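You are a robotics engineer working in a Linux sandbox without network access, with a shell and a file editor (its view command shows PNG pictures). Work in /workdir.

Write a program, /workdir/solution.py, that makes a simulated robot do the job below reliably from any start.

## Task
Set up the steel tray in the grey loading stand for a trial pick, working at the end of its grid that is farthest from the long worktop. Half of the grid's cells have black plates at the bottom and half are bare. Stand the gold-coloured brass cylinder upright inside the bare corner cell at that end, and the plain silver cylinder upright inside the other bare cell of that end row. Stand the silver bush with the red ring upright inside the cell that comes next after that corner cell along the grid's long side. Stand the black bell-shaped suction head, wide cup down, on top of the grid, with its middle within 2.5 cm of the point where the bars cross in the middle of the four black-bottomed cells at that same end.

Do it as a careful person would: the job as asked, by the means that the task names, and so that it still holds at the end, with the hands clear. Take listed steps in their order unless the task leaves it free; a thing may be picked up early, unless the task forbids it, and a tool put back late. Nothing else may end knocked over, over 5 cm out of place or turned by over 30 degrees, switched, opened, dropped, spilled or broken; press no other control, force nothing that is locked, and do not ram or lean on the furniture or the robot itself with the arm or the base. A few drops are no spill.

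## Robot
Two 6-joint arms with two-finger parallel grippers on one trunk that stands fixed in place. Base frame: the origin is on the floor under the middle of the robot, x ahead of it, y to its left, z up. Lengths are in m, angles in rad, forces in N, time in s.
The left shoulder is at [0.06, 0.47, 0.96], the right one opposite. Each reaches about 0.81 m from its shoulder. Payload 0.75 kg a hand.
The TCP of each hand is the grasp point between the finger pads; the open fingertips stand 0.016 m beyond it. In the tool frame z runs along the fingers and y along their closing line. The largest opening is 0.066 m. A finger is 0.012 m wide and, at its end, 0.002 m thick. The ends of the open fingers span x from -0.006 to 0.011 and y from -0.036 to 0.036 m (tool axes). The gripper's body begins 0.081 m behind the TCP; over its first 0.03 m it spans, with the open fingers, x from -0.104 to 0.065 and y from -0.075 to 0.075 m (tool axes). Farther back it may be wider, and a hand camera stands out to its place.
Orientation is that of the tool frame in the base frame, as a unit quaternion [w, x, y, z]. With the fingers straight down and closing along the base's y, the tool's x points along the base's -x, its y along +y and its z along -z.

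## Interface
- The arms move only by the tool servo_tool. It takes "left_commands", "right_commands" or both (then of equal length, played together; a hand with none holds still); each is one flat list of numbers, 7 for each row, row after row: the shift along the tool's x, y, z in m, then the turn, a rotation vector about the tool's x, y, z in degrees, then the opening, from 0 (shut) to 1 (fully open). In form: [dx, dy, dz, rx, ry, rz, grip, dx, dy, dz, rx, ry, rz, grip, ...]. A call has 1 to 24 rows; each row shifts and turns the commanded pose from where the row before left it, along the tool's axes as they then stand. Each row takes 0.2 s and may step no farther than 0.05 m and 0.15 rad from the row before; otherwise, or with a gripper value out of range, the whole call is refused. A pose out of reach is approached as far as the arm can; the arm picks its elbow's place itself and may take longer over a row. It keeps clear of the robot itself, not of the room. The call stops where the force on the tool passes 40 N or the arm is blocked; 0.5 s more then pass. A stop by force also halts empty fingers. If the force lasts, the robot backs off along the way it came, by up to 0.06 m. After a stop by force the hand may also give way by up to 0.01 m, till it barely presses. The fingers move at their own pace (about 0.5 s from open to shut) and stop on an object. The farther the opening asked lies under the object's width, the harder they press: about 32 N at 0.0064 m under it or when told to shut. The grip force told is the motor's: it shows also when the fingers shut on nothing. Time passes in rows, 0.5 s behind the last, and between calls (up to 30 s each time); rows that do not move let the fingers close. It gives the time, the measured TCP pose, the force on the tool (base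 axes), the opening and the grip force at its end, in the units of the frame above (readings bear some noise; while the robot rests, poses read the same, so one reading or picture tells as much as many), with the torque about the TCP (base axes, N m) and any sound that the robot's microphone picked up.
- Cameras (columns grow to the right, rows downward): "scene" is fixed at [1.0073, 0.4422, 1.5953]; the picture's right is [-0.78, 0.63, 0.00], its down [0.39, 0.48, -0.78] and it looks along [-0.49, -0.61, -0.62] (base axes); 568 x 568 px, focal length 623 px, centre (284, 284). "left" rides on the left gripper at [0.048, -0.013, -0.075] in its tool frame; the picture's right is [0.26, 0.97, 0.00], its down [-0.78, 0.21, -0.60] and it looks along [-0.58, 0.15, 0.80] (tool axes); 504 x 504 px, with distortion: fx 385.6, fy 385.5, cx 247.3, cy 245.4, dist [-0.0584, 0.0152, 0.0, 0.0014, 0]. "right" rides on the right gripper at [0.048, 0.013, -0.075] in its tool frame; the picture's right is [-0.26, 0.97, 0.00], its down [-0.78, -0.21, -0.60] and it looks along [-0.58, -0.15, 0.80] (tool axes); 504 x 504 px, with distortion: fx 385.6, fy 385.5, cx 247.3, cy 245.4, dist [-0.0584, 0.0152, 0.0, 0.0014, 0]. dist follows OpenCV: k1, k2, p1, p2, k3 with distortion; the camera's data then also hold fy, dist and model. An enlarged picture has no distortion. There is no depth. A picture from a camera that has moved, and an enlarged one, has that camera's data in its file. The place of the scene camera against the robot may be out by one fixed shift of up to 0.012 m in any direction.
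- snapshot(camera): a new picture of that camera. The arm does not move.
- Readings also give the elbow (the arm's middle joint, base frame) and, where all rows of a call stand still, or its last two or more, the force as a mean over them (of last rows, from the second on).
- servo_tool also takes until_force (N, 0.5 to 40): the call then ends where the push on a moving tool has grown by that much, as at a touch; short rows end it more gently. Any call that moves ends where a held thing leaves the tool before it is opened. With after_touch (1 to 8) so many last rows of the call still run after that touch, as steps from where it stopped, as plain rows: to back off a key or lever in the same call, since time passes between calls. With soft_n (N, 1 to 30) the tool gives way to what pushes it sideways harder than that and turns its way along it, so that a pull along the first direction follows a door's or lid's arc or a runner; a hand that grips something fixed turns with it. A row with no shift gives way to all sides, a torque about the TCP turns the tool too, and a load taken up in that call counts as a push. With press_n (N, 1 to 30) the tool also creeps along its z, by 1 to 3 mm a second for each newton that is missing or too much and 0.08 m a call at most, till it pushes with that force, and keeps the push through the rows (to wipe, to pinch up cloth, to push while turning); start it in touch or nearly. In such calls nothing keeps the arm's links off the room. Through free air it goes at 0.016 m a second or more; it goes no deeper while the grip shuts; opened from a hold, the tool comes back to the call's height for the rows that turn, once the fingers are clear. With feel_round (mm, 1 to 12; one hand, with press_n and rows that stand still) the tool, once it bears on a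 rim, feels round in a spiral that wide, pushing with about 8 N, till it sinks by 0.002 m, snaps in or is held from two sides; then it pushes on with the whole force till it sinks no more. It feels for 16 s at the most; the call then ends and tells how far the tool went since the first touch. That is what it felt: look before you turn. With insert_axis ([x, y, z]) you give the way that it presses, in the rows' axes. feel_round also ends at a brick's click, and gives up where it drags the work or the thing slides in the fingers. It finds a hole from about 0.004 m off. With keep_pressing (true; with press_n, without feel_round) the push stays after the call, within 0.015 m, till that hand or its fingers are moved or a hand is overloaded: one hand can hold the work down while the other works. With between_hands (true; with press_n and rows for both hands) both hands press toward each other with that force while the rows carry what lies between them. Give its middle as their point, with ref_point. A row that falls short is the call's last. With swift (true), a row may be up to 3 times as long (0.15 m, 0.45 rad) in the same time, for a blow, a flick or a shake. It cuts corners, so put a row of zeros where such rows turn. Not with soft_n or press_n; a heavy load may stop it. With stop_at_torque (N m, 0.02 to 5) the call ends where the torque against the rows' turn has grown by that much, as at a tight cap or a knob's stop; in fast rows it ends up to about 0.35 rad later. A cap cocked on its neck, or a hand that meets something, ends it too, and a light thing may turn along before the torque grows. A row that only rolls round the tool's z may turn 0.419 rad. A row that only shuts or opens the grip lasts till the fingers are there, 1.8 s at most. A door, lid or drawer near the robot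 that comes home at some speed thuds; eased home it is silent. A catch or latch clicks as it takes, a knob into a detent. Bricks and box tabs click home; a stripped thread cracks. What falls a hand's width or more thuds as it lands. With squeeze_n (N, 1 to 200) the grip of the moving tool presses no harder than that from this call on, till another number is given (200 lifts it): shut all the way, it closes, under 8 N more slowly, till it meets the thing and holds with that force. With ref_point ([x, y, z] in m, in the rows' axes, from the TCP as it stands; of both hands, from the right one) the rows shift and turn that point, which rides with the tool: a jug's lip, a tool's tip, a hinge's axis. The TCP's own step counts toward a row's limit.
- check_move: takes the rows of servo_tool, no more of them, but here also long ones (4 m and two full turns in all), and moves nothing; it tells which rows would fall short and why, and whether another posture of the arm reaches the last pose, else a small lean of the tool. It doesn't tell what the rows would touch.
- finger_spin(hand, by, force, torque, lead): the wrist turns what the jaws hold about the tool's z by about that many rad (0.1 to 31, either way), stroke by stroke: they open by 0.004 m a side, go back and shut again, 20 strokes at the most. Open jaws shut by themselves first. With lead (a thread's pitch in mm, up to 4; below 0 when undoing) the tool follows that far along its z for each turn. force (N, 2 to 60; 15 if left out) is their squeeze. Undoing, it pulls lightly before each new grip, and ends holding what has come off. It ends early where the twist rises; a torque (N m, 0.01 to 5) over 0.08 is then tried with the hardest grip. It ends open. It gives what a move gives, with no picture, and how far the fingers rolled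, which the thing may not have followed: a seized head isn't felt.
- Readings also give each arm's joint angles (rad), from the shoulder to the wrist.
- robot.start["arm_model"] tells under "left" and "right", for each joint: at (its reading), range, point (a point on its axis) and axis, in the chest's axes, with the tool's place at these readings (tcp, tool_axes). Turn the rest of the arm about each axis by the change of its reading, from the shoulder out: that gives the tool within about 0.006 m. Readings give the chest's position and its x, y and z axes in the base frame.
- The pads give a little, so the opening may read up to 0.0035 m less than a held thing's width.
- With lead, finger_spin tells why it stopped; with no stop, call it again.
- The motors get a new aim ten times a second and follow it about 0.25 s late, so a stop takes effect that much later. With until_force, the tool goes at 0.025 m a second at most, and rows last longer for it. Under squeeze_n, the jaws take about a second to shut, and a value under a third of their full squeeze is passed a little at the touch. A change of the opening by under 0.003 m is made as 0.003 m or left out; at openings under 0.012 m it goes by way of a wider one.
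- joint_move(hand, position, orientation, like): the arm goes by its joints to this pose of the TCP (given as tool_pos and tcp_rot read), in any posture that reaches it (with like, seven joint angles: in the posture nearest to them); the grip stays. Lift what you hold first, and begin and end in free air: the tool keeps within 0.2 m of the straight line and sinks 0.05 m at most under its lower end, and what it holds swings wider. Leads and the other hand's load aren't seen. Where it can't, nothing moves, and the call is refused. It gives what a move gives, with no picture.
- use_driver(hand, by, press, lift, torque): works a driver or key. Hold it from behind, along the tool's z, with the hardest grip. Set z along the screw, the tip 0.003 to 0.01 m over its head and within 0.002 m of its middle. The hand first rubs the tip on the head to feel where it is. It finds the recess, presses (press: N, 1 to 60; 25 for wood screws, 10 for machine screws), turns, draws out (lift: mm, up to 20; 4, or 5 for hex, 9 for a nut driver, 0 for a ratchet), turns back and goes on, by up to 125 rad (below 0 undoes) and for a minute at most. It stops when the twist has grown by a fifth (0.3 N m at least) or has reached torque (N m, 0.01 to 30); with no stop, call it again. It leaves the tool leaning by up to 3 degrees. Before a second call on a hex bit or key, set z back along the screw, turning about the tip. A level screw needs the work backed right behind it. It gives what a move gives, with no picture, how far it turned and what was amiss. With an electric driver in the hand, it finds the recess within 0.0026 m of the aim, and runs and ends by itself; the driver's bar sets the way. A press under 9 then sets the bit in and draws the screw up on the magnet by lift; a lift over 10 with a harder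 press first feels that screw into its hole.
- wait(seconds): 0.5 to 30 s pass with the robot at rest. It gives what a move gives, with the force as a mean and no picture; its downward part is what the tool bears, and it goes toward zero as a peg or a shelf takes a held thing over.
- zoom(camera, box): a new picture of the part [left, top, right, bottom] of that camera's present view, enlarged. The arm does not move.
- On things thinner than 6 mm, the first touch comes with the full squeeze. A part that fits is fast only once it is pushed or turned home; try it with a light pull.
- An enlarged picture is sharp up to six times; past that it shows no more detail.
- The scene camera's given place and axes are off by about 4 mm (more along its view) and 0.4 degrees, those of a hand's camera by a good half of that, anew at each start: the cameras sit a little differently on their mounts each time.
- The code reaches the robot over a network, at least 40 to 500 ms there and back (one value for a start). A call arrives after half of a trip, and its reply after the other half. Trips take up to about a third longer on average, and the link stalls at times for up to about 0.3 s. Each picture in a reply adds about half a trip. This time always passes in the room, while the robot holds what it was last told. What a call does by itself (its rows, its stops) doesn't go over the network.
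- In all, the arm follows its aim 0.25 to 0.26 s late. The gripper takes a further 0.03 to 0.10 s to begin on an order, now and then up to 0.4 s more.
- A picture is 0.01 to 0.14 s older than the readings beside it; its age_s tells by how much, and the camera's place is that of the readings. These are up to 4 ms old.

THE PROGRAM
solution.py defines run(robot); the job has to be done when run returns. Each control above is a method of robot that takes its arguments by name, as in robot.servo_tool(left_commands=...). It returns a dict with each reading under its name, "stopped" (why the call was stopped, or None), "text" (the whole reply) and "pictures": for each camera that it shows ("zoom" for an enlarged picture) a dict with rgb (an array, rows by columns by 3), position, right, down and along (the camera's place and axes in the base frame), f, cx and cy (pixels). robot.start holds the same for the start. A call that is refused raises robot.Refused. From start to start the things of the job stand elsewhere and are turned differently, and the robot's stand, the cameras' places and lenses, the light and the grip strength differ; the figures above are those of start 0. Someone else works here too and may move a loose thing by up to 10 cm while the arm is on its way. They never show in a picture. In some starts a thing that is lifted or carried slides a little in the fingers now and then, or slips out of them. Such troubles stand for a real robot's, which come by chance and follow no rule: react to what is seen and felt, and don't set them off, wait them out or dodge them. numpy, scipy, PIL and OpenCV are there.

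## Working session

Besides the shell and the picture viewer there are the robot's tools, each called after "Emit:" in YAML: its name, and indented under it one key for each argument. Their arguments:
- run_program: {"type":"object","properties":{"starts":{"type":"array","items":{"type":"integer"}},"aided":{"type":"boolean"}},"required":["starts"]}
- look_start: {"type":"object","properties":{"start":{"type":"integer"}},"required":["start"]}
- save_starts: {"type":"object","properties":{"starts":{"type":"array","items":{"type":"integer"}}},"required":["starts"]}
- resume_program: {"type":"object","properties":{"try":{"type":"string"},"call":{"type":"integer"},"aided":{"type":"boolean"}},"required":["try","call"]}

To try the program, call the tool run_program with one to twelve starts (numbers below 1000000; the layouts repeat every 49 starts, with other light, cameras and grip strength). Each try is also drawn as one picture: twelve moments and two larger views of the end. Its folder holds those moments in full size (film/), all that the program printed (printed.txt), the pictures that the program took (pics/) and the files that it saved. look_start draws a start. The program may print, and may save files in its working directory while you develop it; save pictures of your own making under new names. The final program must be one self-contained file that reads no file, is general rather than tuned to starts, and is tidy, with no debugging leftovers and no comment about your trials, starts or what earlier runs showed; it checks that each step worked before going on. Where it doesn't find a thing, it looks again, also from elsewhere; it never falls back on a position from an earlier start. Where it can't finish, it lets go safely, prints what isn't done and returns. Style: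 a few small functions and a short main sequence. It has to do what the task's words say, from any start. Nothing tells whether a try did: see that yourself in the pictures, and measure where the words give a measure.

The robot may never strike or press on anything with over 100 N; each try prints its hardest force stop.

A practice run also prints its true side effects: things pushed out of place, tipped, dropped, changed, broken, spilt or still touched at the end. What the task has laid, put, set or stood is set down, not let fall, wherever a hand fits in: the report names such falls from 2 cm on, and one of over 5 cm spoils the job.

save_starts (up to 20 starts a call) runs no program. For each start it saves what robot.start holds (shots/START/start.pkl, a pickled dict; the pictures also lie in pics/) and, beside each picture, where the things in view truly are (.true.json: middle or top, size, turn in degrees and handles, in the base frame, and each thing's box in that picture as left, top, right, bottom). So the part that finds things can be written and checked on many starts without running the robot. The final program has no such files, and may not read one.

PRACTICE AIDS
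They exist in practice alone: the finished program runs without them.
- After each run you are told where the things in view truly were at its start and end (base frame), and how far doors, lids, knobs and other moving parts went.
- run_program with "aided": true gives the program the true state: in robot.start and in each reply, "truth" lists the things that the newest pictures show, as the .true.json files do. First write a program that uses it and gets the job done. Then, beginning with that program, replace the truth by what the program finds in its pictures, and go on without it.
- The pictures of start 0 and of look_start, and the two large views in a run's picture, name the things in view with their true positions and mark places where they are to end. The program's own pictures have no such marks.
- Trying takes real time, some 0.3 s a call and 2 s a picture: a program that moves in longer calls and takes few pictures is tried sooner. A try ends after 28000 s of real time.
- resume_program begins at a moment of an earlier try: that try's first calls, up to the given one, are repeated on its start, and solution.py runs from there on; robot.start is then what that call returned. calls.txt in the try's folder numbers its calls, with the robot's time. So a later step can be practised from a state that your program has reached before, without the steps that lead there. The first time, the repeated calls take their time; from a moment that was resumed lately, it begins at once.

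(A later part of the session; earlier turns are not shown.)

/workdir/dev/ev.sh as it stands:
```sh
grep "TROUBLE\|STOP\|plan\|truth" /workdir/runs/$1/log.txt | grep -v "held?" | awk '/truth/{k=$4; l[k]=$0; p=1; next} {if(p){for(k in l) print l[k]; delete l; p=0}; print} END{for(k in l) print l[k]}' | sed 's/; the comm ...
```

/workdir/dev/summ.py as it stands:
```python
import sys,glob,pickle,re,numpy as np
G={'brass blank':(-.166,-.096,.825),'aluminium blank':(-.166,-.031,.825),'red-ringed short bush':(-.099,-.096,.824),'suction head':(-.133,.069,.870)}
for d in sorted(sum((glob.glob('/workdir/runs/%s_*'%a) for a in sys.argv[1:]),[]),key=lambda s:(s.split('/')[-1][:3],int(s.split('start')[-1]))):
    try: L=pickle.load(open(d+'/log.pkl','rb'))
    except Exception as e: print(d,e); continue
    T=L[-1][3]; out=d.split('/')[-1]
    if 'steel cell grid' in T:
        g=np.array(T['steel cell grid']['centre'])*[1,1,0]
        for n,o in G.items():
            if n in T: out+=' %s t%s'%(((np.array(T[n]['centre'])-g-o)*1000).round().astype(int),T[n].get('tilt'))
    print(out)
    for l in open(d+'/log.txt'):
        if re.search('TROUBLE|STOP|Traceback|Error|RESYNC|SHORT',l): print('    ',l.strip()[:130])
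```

Emit:
run_program:
  starts: [133,134,135,136,137,138,139,140,141,142,143,144]
  aided: true

```text
start 133: the program ran to its end; ended at 338 s after 224 calls; force stops 0; side effects: none; picture: runs/033_start133/film.png
truly, at the start (base frame, m): red-ringed short bush middle [0.343, -0.174, 0.889], turned 48.0 degrees; second outer open grid cell top [0.599, -0.048, 0.795], turned 90.0 degrees; aluminium blank middle [0.662, -0.231, 0.89], turned 67.0 degrees; first inner open grid cell top [0.532, 0.017, 0.795], turned 90.0 degrees; brass blank middle [0.29, -0.112, 0.89], turned 144.0 degrees; first outer open grid cell top [0.532, -0.048, 0.795], turned 90.0 degrees; suction head middle [0.4, 0.303, 0.89], turned 94.0 degrees; steel cell grid middle [0.698, 0.048, 0.817], turned 90.0 degrees; vent button middle [0.4, 0.303, 0.922], slid to -0.0 (shut 0.0, open 0.003); black nest plate middle [0.599, 0.113, 0.8], turned 90.0 degrees
truly, at the end (base frame, m): red-ringed short bush middle [0.598, -0.043, 0.824], turned 49.0 degrees; second outer open grid cell top [0.599, -0.048, 0.795], turned 90.0 degrees; aluminium blank middle [0.53, 0.021, 0.825], turned 87.0 degrees; brass blank middle [0.531, -0.045, 0.825], turned 124.0 degrees; first outer open grid cell top [0.532, -0.048, 0.795], turned 90.0 degrees; suction head middle [0.571, 0.112, 0.87], turned 81.0 degrees; steel cell grid middle [0.697, 0.049, 0.817], turned 90.0 degrees
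truly, parts that move: vent button slides from 0 (shut) to 3 (open) mm: -0 at the start, -0 to -0 on the way, -0 at the end; sliding carrier plate slides from 0 (shut) to 240 (open) mm: 0 at the start, 0 to 0 on the way, 0 at the end; gauge carriage slides from 0 (shut) to 85 (open) mm: 0 at the start, 0 to 0 on the way, 0 at the end

start 134: the program ran to its end; ended at 292 s after 225 calls; force stops 0; side effects: none; picture: runs/033_start134/film.png
truly, at the start (base frame, m): red-ringed short bush middle [0.537, -0.281, 0.889], turned -150.0 degrees; second outer open grid cell top [0.649, -0.098, 0.795], turned 90.0 degrees; aluminium blank middle [0.654, -0.258, 0.89], turned -95.0 degrees; first inner open grid cell top [0.582, -0.033, 0.795], turned 90.0 degrees; brass blank middle [0.351, -0.282, 0.89], turned -173.0 degrees; first outer open grid cell top [0.582, -0.098, 0.795], turned 90.0 degrees; suction head middle [0.472, 0.256, 0.89], turned -70.0 degrees; steel cell grid middle [0.748, -0.002, 0.817], turned 90.0 degrees; vent button middle [0.472, 0.256, 0.922], slid to -0.0 (shut 0.0, open 0.003)
truly, at the end (base frame, m): red-ringed short bush middle [0.65, -0.096, 0.824], turned -169.0 degrees; second outer open grid cell top [0.649, -0.098, 0.795], turned 90.0 degrees; aluminium blank middle [0.584, -0.031, 0.825], turned -75.0 degrees; first inner open grid cell top [0.582, -0.033, 0.795], turned 90.0 degrees; brass blank middle [0.584, -0.096, 0.825], turned -164.0 degrees; first outer open grid cell top [0.582, -0.098, 0.795], turned 90.0 degrees; suction head middle [0.616, 0.062, 0.87], turned -69.0 degrees; steel cell grid middle [0.748, -0.002, 0.817], turned 90.0 degrees
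truly, parts that move: vent button slides from 0 (shut) to 3 (open) mm: -0 at the start, -0 to -0 on the way, -0 at the end; sliding carrier plate slides from 0 (shut) to 240 (open) mm: 0 at the start, 0 to 0 on the way, 0 at the end

start 135: the program ran to its end; ended at 253 s after 194 calls; force stops 0; side effects: none; picture: runs/033_start135/film.png
truly, at the start (base frame, m): red-ringed short bush middle [0.347, -0.309, 0.889], turned 86.0 degrees; second outer open grid cell top [0.599, -0.148, 0.795], turned 90.0 degrees; aluminium blank middle [0.569, -0.339, 0.89], turned 125.0 degrees; brass blank middle [0.328, -0.232, 0.89], turned -144.0 degrees; first outer open grid cell top [0.532, -0.148, 0.795], turned 90.0 degrees; suction head middle [0.553, 0.207, 0.89], turned -68.0 degrees; steel cell grid middle [0.698, -0.051, 0.817], turned 90.0 degrees; vent button middle [0.553, 0.207, 0.922], slid to -0.0 (shut 0.0, open 0.003); black nest plate middle [0.599, 0.014, 0.8], turned 90.0 degrees
truly, at the end (base frame, m): red-ringed short bush middle [0.602, -0.148, 0.824], turned 87.0 degrees; second outer open grid cell top [0.599, -0.148, 0.795], turned 90.0 degrees; aluminium blank middle [0.534, -0.083, 0.825], turned 156.0 degrees; brass blank middle [0.536, -0.149, 0.825], turned -166.0 degrees; suction head middle [0.567, 0.015, 0.87], turned -79.0 degrees; steel cell grid middle [0.697, -0.051, 0.817], turned 90.0 degrees
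truly, parts that move: vent button slides from 0 (shut) to 3 (open) mm: -0 at the start, -0 to -0 on the way, -0 at the end; sliding carrier plate slides from 0 (shut) to 240 (open) mm: 0 at the start, 0 to 0 on the way, 0 at the end

start 136: the program ran to its end; ended at 280 s after 202 calls; force stops 0; side effects: none; picture: runs/033_start136/film.png
truly, at the start (base frame, m): red-ringed short bush middle [0.608, -0.242, 0.889], turned -169.0 degrees; second outer open grid cell top [0.599, -0.098, 0.795], turned 90.0 degrees; aluminium blank middle [0.67, -0.3, 0.89], turned -66.0 degrees; brass blank middle [0.325, -0.171, 0.89], turned -75.0 degrees; suction head middle [0.495, 0.263, 0.89], turned 28.0 degrees; steel cell grid middle [0.698, -0.001, 0.817], turned 90.0 degrees; vent button middle [0.495, 0.263, 0.922], slid to -0.0 (shut 0.0, open 0.003); black nest plate middle [0.599, 0.064, 0.8], turned 90.0 degrees
truly, at the end (base frame, m): red-ringed short bush middle [0.602, -0.096, 0.824], turned -158.0 degrees; second outer open grid cell top [0.599, -0.098, 0.795], turned 90.0 degrees; aluminium blank middle [0.532, -0.032, 0.825], turned -36.0 degrees; brass blank middle [0.533, -0.097, 0.825], turned -76.0 degrees; suction head middle [0.571, 0.06, 0.87], turned 19.0 degrees; steel cell grid middle [0.698, -0.001, 0.817], turned 90.0 degrees
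truly, parts that move: vent button slides from 0 (shut) to 3 (open) mm: -0 at the start, -0 to -0 on the way, -0 at the end; sliding carrier plate slides from 0 (shut) to 240 (open) mm: 0 at the start, 0 to 0 on the way, 0 at the end; gauge carriage slides from 0 (shut) to 85 (open) mm: 0 at the start, 0 to 0 on the way, 0 at the end; gauge plunger slides from 0 (shut) to 25 (open) mm: -0 at the start, -0 to -0 on the way, -0 at the end

start 137: the program ran to its end; ended at 269 s after 214 calls; force stops 0; side effects: none; picture: runs/033_start137/film.png
truly, at the start (base frame, m): red-ringed short bush middle [0.446, -0.268, 0.889], turned -99.0 degrees; second outer open grid cell top [0.599, -0.098, 0.795], turned 90.0 degrees; aluminium blank middle [0.526, -0.295, 0.89], turned -123.0 degrees; first inner open grid cell top [0.532, -0.033, 0.795], turned 90.0 degrees; brass blank middle [0.355, -0.294, 0.89], turned -69.0 degrees; first outer open grid cell top [0.532, -0.098, 0.795], turned 90.0 degrees; suction head middle [0.495, 0.285, 0.89], turned 160.0 degrees; steel cell grid middle [0.698, -0.002, 0.817], turned 90.0 degrees; vent button middle [0.495, 0.285, 0.922], slid to -0.0 (shut 0.0, open 0.003); black nest plate middle [0.599, 0.063, 0.8], turned 90.0 degrees
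truly, at the end (base frame, m): red-ringed short bush middle [0.602, -0.096, 0.824], turned -99.0 degrees; second outer open grid cell top [0.599, -0.098, 0.795], turned 90.0 degrees; aluminium blank middle [0.534, -0.031, 0.825], turned -109.0 degrees; first inner open grid cell top [0.532, -0.033, 0.795], turned 90.0 degrees; brass blank middle [0.532, -0.098, 0.825], turned -59.0 degrees; first outer open grid cell top [0.532, -0.098, 0.795], turned 90.0 degrees; suction head middle [0.571, 0.062, 0.87], turned 138.0 degrees; steel cell grid middle [0.698, -0.002, 0.817], turned 90.0 degrees
truly, parts that move: vent button slides from 0 (shut) to 3 (open) mm: -0 at the start, -0 to -0 on the way, -0 at the end; sliding carrier plate slides from 0 (shut) to 240 (open) mm: 0 at the start, 0 to 0 on the way, 0 at the end

start 138: the program ran to its end; ended at 309 s after 188 calls; force stops 0; side effects: none; picture: runs/033_start138/film.png
truly, at the start (base frame, m): red-ringed short bush middle [0.393, -0.313, 0.889], turned -89.0 degrees; second outer open grid cell top [0.599, -0.148, 0.795], turned 90.0 degrees; aluminium blank middle [0.613, -0.349, 0.89], turned -11.0 degrees; first inner open grid cell top [0.532, -0.083, 0.795], turned 90.0 degrees; brass blank middle [0.301, -0.329, 0.89], turned 107.0 degrees; suction head middle [0.557, 0.224, 0.89], turned 172.0 degrees; steel cell grid middle [0.698, -0.052, 0.817], turned 90.0 degrees; vent button middle [0.557, 0.224, 0.922], slid to -0.0 (shut 0.0, open 0.003); black nest plate middle [0.599, 0.013, 0.8], turned 90.0 degrees
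truly, at the end (base frame, m): red-ringed short bush middle [0.603, -0.145, 0.824], turned -89.0 degrees; second outer open grid cell top [0.599, -0.148, 0.795], turned 90.0 degrees; aluminium blank middle [0.534, -0.08, 0.825], turned 22.0 degrees; first inner open grid cell top [0.532, -0.083, 0.795], turned 90.0 degrees; brass blank middle [0.534, -0.146, 0.825], turned 107.0 degrees; suction head middle [0.568, 0.014, 0.87], turned 161.0 degrees; steel cell grid middle [0.698, -0.051, 0.817], turned 90.0 degrees
truly, parts that move: vent button slides from 0 (shut) to 3 (open) mm: -0 at the start, -0 to -0 on the way, -0 at the end; sliding carrier plate slides from 0 (shut) to 240 (open) mm: 0 at the start, 0 to 0.1 on the way, 0.1 at the end

start 139: the program ran to its end; ended at 240 s after 182 calls; force stops 0; side effects: none; picture: runs/033_start139/film.png
truly, at the start (base frame, m): red-ringed short bush middle [0.551, -0.296, 0.889], turned 4.0 degrees; second outer open grid cell top [0.599, -0.098, 0.795], turned 90.0 degrees; aluminium blank middle [0.691, -0.297, 0.89], turned -148.0 degrees; first inner open grid cell top [0.532, -0.033, 0.795], turned 90.0 degrees; brass blank middle [0.359, -0.284, 0.89], turned 75.0 degrees; first outer open grid cell top [0.532, -0.098, 0.795], turned 90.0 degrees; suction head middle [0.437, 0.252, 0.89], turned 47.0 degrees; steel cell grid middle [0.698, -0.001, 0.817], turned 90.0 degrees; vent button middle [0.437, 0.252, 0.922], slid to -0.0 (shut 0.0, open 0.003); black nest plate middle [0.599, 0.064, 0.8], turned 90.0 degrees
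truly, at the end (base frame, m): red-ringed short bush middle [0.601, -0.096, 0.824], turned 14.0 degrees; second outer open grid cell top [0.599, -0.098, 0.795], turned 90.0 degrees; aluminium blank middle [0.535, -0.031, 0.825], turned -128.0 degrees; first inner open grid cell top [0.532, -0.033, 0.795], turned 90.0 degrees; brass blank middle [0.534, -0.097, 0.825], turned 84.0 degrees; first outer open grid cell top [0.532, -0.098, 0.795], turned 90.0 degrees; suction head middle [0.568, 0.061, 0.87], turned 37.0 degrees; steel cell grid middle [0.697, -0.003, 0.817], turned 90.0 degrees
truly, parts that move: vent button slides from 0 (shut) to 3 (open) mm: -0 at the start, -0 to -0 on the way, -0 at the end; sliding carrier plate slides from 0 (shut) to 240 (open) mm: 0 at the start, 0 to 0 on the way, 0 at the end

start 140: the program ran to its end; ended at 308 s after 203 calls; force stops 0; side effects: none; picture: runs/033_start140/film.png
truly, at the start (base frame, m): red-ringed short bush middle [0.486, -0.328, 0.889], turned 105.0 degrees; aluminium blank middle [0.601, -0.306, 0.89], turned -123.0 degrees; brass blank middle [0.334, -0.267, 0.89], turned 17.0 degrees; suction head middle [0.568, 0.222, 0.89], turned 40.0 degrees; steel cell grid middle [0.698, -0.051, 0.817], turned 90.0 degrees; vent button middle [0.568, 0.222, 0.922], slid to -0.0 (shut 0.0, open 0.003); black nest plate middle [0.599, 0.014, 0.8], turned 90.0 degrees
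truly, at the end (base frame, m): red-ringed short bush middle [0.603, -0.148, 0.824], turned 114.0 degrees; aluminium blank middle [0.535, -0.082, 0.825], turned -103.0 degrees; brass blank middle [0.537, -0.148, 0.825], turned 11.0 degrees; suction head middle [0.57, 0.01, 0.87], turned 30.0 degrees; steel cell grid middle [0.698, -0.051, 0.817], turned 90.0 degrees
truly, parts that move: vent button slides from 0 (shut) to 3 (open) mm: -0 at the start, -0 to -0 on the way, -0 at the end; sliding carrier plate slides from 0 (shut) to 240 (open) mm: 0 at the start, 0 to 0 on the way, 0 at the end

start 141: the program ran to its end; ended at 300 s after 201 calls; force stops 0; side effects: none; picture: runs/033_start141/film.png
truly, at the start (base frame, m): red-ringed short bush middle [0.446, -0.26, 0.889], turned 71.0 degrees; second outer open grid cell top [0.599, -0.098, 0.795], turned 90.0 degrees; aluminium blank middle [0.616, -0.249, 0.89], turned 147.0 degrees; brass blank middle [0.296, -0.22, 0.89], turned -94.0 degrees; first outer open grid cell top [0.532, -0.098, 0.795], turned 90.0 degrees; suction head middle [0.521, 0.263, 0.89], turned 103.0 degrees; steel cell grid middle [0.698, -0.001, 0.817], turned 90.0 degrees; vent button middle [0.521, 0.263, 0.922], slid to -0.0 (shut 0.0, open 0.003); black nest plate middle [0.599, 0.064, 0.8], turned 90.0 degrees
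truly, at the end (base frame, m): red-ringed short bush middle [0.602, -0.098, 0.824], turned 72.0 degrees; second outer open grid cell top [0.599, -0.098, 0.795], turned 90.0 degrees; aluminium blank middle [0.535, -0.033, 0.825], turned 160.0 degrees; brass blank middle [0.534, -0.098, 0.825], turned -104.0 degrees; suction head middle [0.569, 0.063, 0.87], turned 93.0 degrees; steel cell grid middle [0.698, -0.002, 0.817], turned 90.0 degrees
truly, parts that move: vent button slides from 0 (shut) to 3 (open) mm: -0 at the start, -0 to -0 on the way, -0 at the end; sliding carrier plate slides from 0 (shut) to 240 (open) mm: 0 at the start, 0 to 0 on the way, 0 at the end

start 142: the program ran to its end; ended at 387 s after 236 calls; force stops 0; side effects: none; picture: runs/033_start142/film.png
truly, at the start (base frame, m): red-ringed short bush middle [0.504, -0.296, 0.889], turned -82.0 degrees; second outer open grid cell top [0.599, -0.098, 0.795], turned 90.0 degrees; aluminium blank middle [0.675, -0.291, 0.89], turned -33.0 degrees; first inner open grid cell top [0.532, -0.033, 0.795], turned 90.0 degrees; brass blank middle [0.393, -0.284, 0.89], turned -134.0 degrees; first outer open grid cell top [0.532, -0.098, 0.795], turned 90.0 degrees; suction head middle [0.563, 0.244, 0.89], turned -5.0 degrees; steel cell grid middle [0.698, -0.002, 0.817], turned 90.0 degrees; vent button middle [0.563, 0.244, 0.922], slid to -0.0 (shut 0.0, open 0.003); black nest plate middle [0.599, 0.063, 0.8], turned 90.0 degrees
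truly, at the end (base frame, m): red-ringed short bush middle [0.604, -0.097, 0.824], turned -68.0 degrees; second outer open grid cell top [0.599, -0.098, 0.795], turned 90.0 degrees; aluminium blank middle [0.536, -0.033, 0.825], turned -13.0 degrees; first inner open grid cell top [0.532, -0.033, 0.795], turned 90.0 degrees; brass blank middle [0.535, -0.098, 0.825], turned -123.0 degrees; first outer open grid cell top [0.532, -0.098, 0.795], turned 90.0 degrees; suction head middle [0.571, 0.06, 0.87], turned -26.0 degrees; steel cell grid middle [0.698, -0.002, 0.817], turned 90.0 degrees
truly, parts that move: vent button slides from 0 (shut) to 3 (open) mm: -0 at the start, -0 to -0 on the way, -0 at the end; sliding carrier plate slides from 0 (shut) to 240 (open) mm: 0 at the start, 0 to 0 on the way, 0 at the end

start 143: the program ran to its end; ended at 908 s after 445 calls; force stops 0; side effects: none; picture: runs/033_start143/film.png
truly, at the start (base frame, m): red-ringed short bush middle [0.491, -0.272, 0.889], turned 6.0 degrees; second outer open grid cell top [0.599, -0.098, 0.795], turned 90.0 degrees; aluminium blank middle [0.704, -0.266, 0.89], turned -168.0 degrees; first inner open grid cell top [0.532, -0.033, 0.795], turned 90.0 degrees; brass blank middle [0.318, -0.225, 0.89], turned -147.0 degrees; first outer open grid cell top [0.532, -0.098, 0.795], turned 90.0 degrees; suction head middle [0.55, 0.27, 0.89], turned -141.0 degrees; steel cell grid middle [0.698, -0.002, 0.817], turned 90.0 degrees; vent button middle [0.55, 0.27, 0.922], slid to -0.0 (shut 0.0, open 0.003); black nest plate middle [0.599, 0.063, 0.8], turned 90.0 degrees
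truly, at the end (base frame, m): red-ringed short bush middle [0.6, -0.09, 0.824], turned 6.0 degrees; second outer open grid cell top [0.599, -0.098, 0.795], turned 90.0 degrees; aluminium blank middle [0.533, -0.021, 0.825], turned -141.0 degrees; brass blank middle [0.531, -0.094, 0.825], turned -138.0 degrees; suction head middle [0.569, 0.064, 0.87], turned -161.0 degrees; steel cell grid middle [0.698, 0.0, 0.817], turned 90.0 degrees
truly, parts that move: vent button slides from 0 (shut) to 3 (open) mm: -0 at the start, -0 to -0 on the way, -0 at the end; sliding carrier plate slides from 0 (shut) to 240 (open) mm: 0 at the start, 0 to 0 on the way, 0 at the end
Not done: the silver cylinder is not in its place

start 144: the program ran to its end; ended at 252 s after 197 calls; force stops 0; side effects: none; picture: runs/033_start144/film.png
truly, at the start (base frame, m): red-ringed short bush middle [0.346, -0.226, 0.889], turned -177.0 degrees; second outer open grid cell top [0.599, -0.098, 0.795], turned 90.0 degrees; aluminium blank middle [0.669, -0.275, 0.89], turned -106.0 degrees; first inner open grid cell top [0.532, -0.033, 0.795], turned 90.0 degrees; brass blank middle [0.374, -0.299, 0.89], turned 11.0 degrees; first outer open grid cell top [0.532, -0.098, 0.795], turned 90.0 degrees; suction head middle [0.443, 0.25, 0.89], turned -42.0 degrees; steel cell grid middle [0.698, -0.002, 0.817], turned 90.0 degrees; vent button middle [0.443, 0.25, 0.922], slid to -0.0 (shut 0.0, open 0.003); black nest plate middle [0.599, 0.063, 0.8], turned 90.0 degrees
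truly, at the end (base frame, m): red-ringed short bush middle [0.601, -0.097, 0.824], turned -176.0 degrees; second outer open grid cell top [0.599, -0.098, 0.795], turned 90.0 degrees; aluminium blank middle [0.535, -0.032, 0.825], turned -86.0 degrees; first inner open grid cell top [0.532, -0.033, 0.795], turned 90.0 degrees; brass blank middle [0.532, -0.097, 0.825], turned 22.0 degrees; first outer open grid cell top [0.532, -0.098, 0.795], turned 90.0 degrees; suction head middle [0.569, 0.062, 0.87], turned -53.0 degrees; steel cell grid middle [0.698, -0.002, 0.817], turned 90.0 degrees
truly, parts that move: vent button slides from 0 (shut) to 3 (open) mm: -0 at the start, -0 to -0 on the way, -0 at the end; sliding carrier plate slides from 0 (shut) to 240 (open) mm: 0 at the start, 0 to 0 on the way, 0 at the end
```

```bash
cd /workdir; ls; ls runs | tail -20; python dev/summ.py 033 | tail -40; sh dev/ev.sh 033_start143 | head -150
```

```text
dev
pics
runs
shots
solution.py
start0
view
032_start125
032_start126
032_start127
032_start128
032_start129
032_start130
032_start131
032_start132
033_start133
033_start134
033_start135
033_start136
033_start137
033_start138
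033_start139
033_start140
033_start141
033_start142
033_start143
033_start144
033_start133 [0 2 0] t0 [-1  3  0] t0 [0 4 0] t0 [ 7 -6  0] t0
     120.1 #77 TROUBLE it slides in the fingers
033_start134 [2 2 0] t0 [2 2 0] t0 [1 2 0] t0 [ 1 -5  0] t0
     170.2 #127 STOP stopped in row 1 (right hand): the held thing left the tool; the commanded pose is now the measured one
     170.2 #128 SHORT []
     170.2 #128 TROUBLE (held?) stopped in row 1 (right hand): the held thing left the tool; the commanded pose is now the measured one
     170.2 #128 TROUBLE stopped in row 1 (right hand): the held thing left the tool; the commanded pose is now the measured one
033_start135 [ 5 -2  0] t0 [ 3 -1  0] t0 [ 4 -1  0] t0 [ 3 -3  0] t0
     33.0 #19 TROUBLE it is not where it was expected
033_start136 [1 0 0] t0 [0 0 0] t0 [3 1 0] t0 [ 6 -8  0] t0
     34.0 #18 TROUBLE it is not where it was expected
033_start137 [0 0 0] t0 [2 2 0] t0 [3 2 0] t0 [ 6 -5  0] t0
     91.9 #67 TROUBLE it is not where it was expected
033_start138 [2 1 0] t0 [2 2 0] t0 [4 2 0] t0 [ 3 -4  0] t0
033_start139 [3 2 0] t0 [4 3 0] t0 [3 3 0] t0 [ 4 -5  0] t0
033_start140 [ 5 -1  0] t0 [3 0 0] t0 [ 4 -1  0] t0 [ 5 -8  0] t0
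     37.7 #19 TROUBLE it is not where it was expected
033_start141 [2 0 0] t0 [3 0 0] t0 [3 0 0] t0 [ 4 -4  0] t0
     103.3 #65 TROUBLE it is not where it was expected
033_start142 [3 0 0] t0 [4 0 0] t0 [5 1 0] t0 [ 6 -7  0] t0
     200.4 #117 STOP stopped in row 3 (right hand): the held thing left the tool; the commanded pose is now the measured one
     200.4 #118 SHORT []
     200.4 #118 TROUBLE (held?) stopped in row 3 (right hand): the held thing left the tool; the commanded pose is now the measured one
     200.4 #118 TROUBLE stopped in row 3 (right hand): the held thing left the tool; the commanded pose is now the measured one
     306.0 #184 TROUBLE it slides in the fingers
033_start143 [-1  2  0] t0 [ 1 10  0] t0 [1 6 0] t0 [ 4 -5  0] t0
     33.8 #17 TROUBLE it is not where it was expected
     482.5 #236 TROUBLE it is not where it was expected
     515.1 #251 TROUBLE it is not where it was expected
     592.0 #289 TROUBLE it is not where it was expected
     624.5 #304 TROUBLE it is not where it was expected
     681.0 #332 TROUBLE it is not where it was expected
     769.7 #373 TROUBLE it is not where it was expected
033_start144 [0 1 0] t0 [3 1 0] t0 [2 1 0] t0 [ 4 -5  0] t0
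 25.8 #14 plan 0.7232 0.05 22 pick [ 0.23 0.27 -0.94] [-0.6 -0.72 -0.35] to [ 0.516 -0.102 0.795] [ 0. -0. 1.] [ 0.29 0.24 -0.93]
 33.8 #16 truth brass bla [0.372, -0.274, 0.89] 0
 33.8 #17 TROUBLE it is not where it was expected
 36.1 #17 truth brass bla [0.383, -0.284, 0.89] 0
 39.4 #26 plan 0.6216 0.05 22 pick [ 0.31 0.17 -0.94] [-0.81 -0.47 -0.35] to [ 0.516 -0.102 0.795] [ 0. -0. 1.] [ 0.29 0.24 -0.93]
 99.6 #63 truth brass bla [0.531, -0.095, 0.825] 2
 111.4 #77 plan 1.479 0.05 42 pick [ 0.65 0.1 -0.75] [-0.74 -0.14 -0.66] to [ 0.517 -0.037 0.795] [0. 0. 1.] [ 0.51 0.43 -0.74]
 160.6 #106 truth aluminium [0.531, -0.022, 0.826] 1
 173.9 #121 plan 0.893 0.0515 32 pick [ 0.46 0.24 -0.85] [-0.73 -0.44 -0.52] to [ 0.583 -0.103 0.795] [0. 0. 1.] [ 0.46 0.26 -0.85]
 215.7 #147 truth red-ringe [0.599, -0.091, 0.825] 1
 240.1 #166 plan 0.8006 0.049 32 pick [ 0.48 -0.18 -0.86] [-0.81 0.29 -0.52] to [0.55 0.061 0.84 ] [0. 0. 1.] [ 0.41 -0.34 -0.85]
 275.1 #189 truth suction h [0.568, 0.065, 0.87] 1
 470.5 #233 plan 7.281 0.008 106 pick [ 0.43 0.66 -0.61] [-0.15 -0.62 -0.77] to [ 0.272 -0.048 0.878] [ 0.87 -0.5 0. ] [ 0.24 -0.14 -0.96]
 482.5 #236 TROUBLE it is not where it was expected
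 502.3 #248 plan 7.28 0.008 106 pick [ 0.43 0.66 -0.61] [-0.15 -0.62 -0.77] to [ 0.272 -0.048 0.878] [ 0.87 -0.5 0. ] [ 0.24 -0.14 -0.96]
 515.1 #251 TROUBLE it is not where it was expected
 579.1 #286 plan 7.283 0.008 106 pick [ 0.43 0.66 -0.61] [-0.15 -0.62 -0.77] to [ 0.272 -0.048 0.878] [ 0.87 -0.5 0. ] [ 0.24 -0.14 -0.96]
 592.0 #289 TROUBLE it is not where it was expected
 612.2 #301 plan 7.291 0.008 106 pick [ 0.43 0.66 -0.61] [-0.15 -0.62 -0.77] to [ 0.272 -0.048 0.878] [ 0.87 -0.5 0. ] [ 0.24 -0.14 -0.96]
 624.5 #304 TROUBLE it is not where it was expected
 657.9 #321 plan 7.239 0.008 130 pick [ 0.57 -0.47 -0.67] [-0.82 -0.31 -0.48] to [0.324 0.072 0.878] [-0.87 -0.5 0. ] [-0.56 -0.32 -0.77]
 681.0 #332 TROUBLE it is not where it was expected
 752.4 #368 plan 10.03 0.008 154 pick [ 0.82 0.17 -0.55] [ 0.39 -0.86 0.32] to [ 0.477 -0.248 0.878] [ 0.5 -0.87 0. ] [ 0.45 -0.78 -0.44]
 769.7 #373 TROUBLE it is not where it was expected
```

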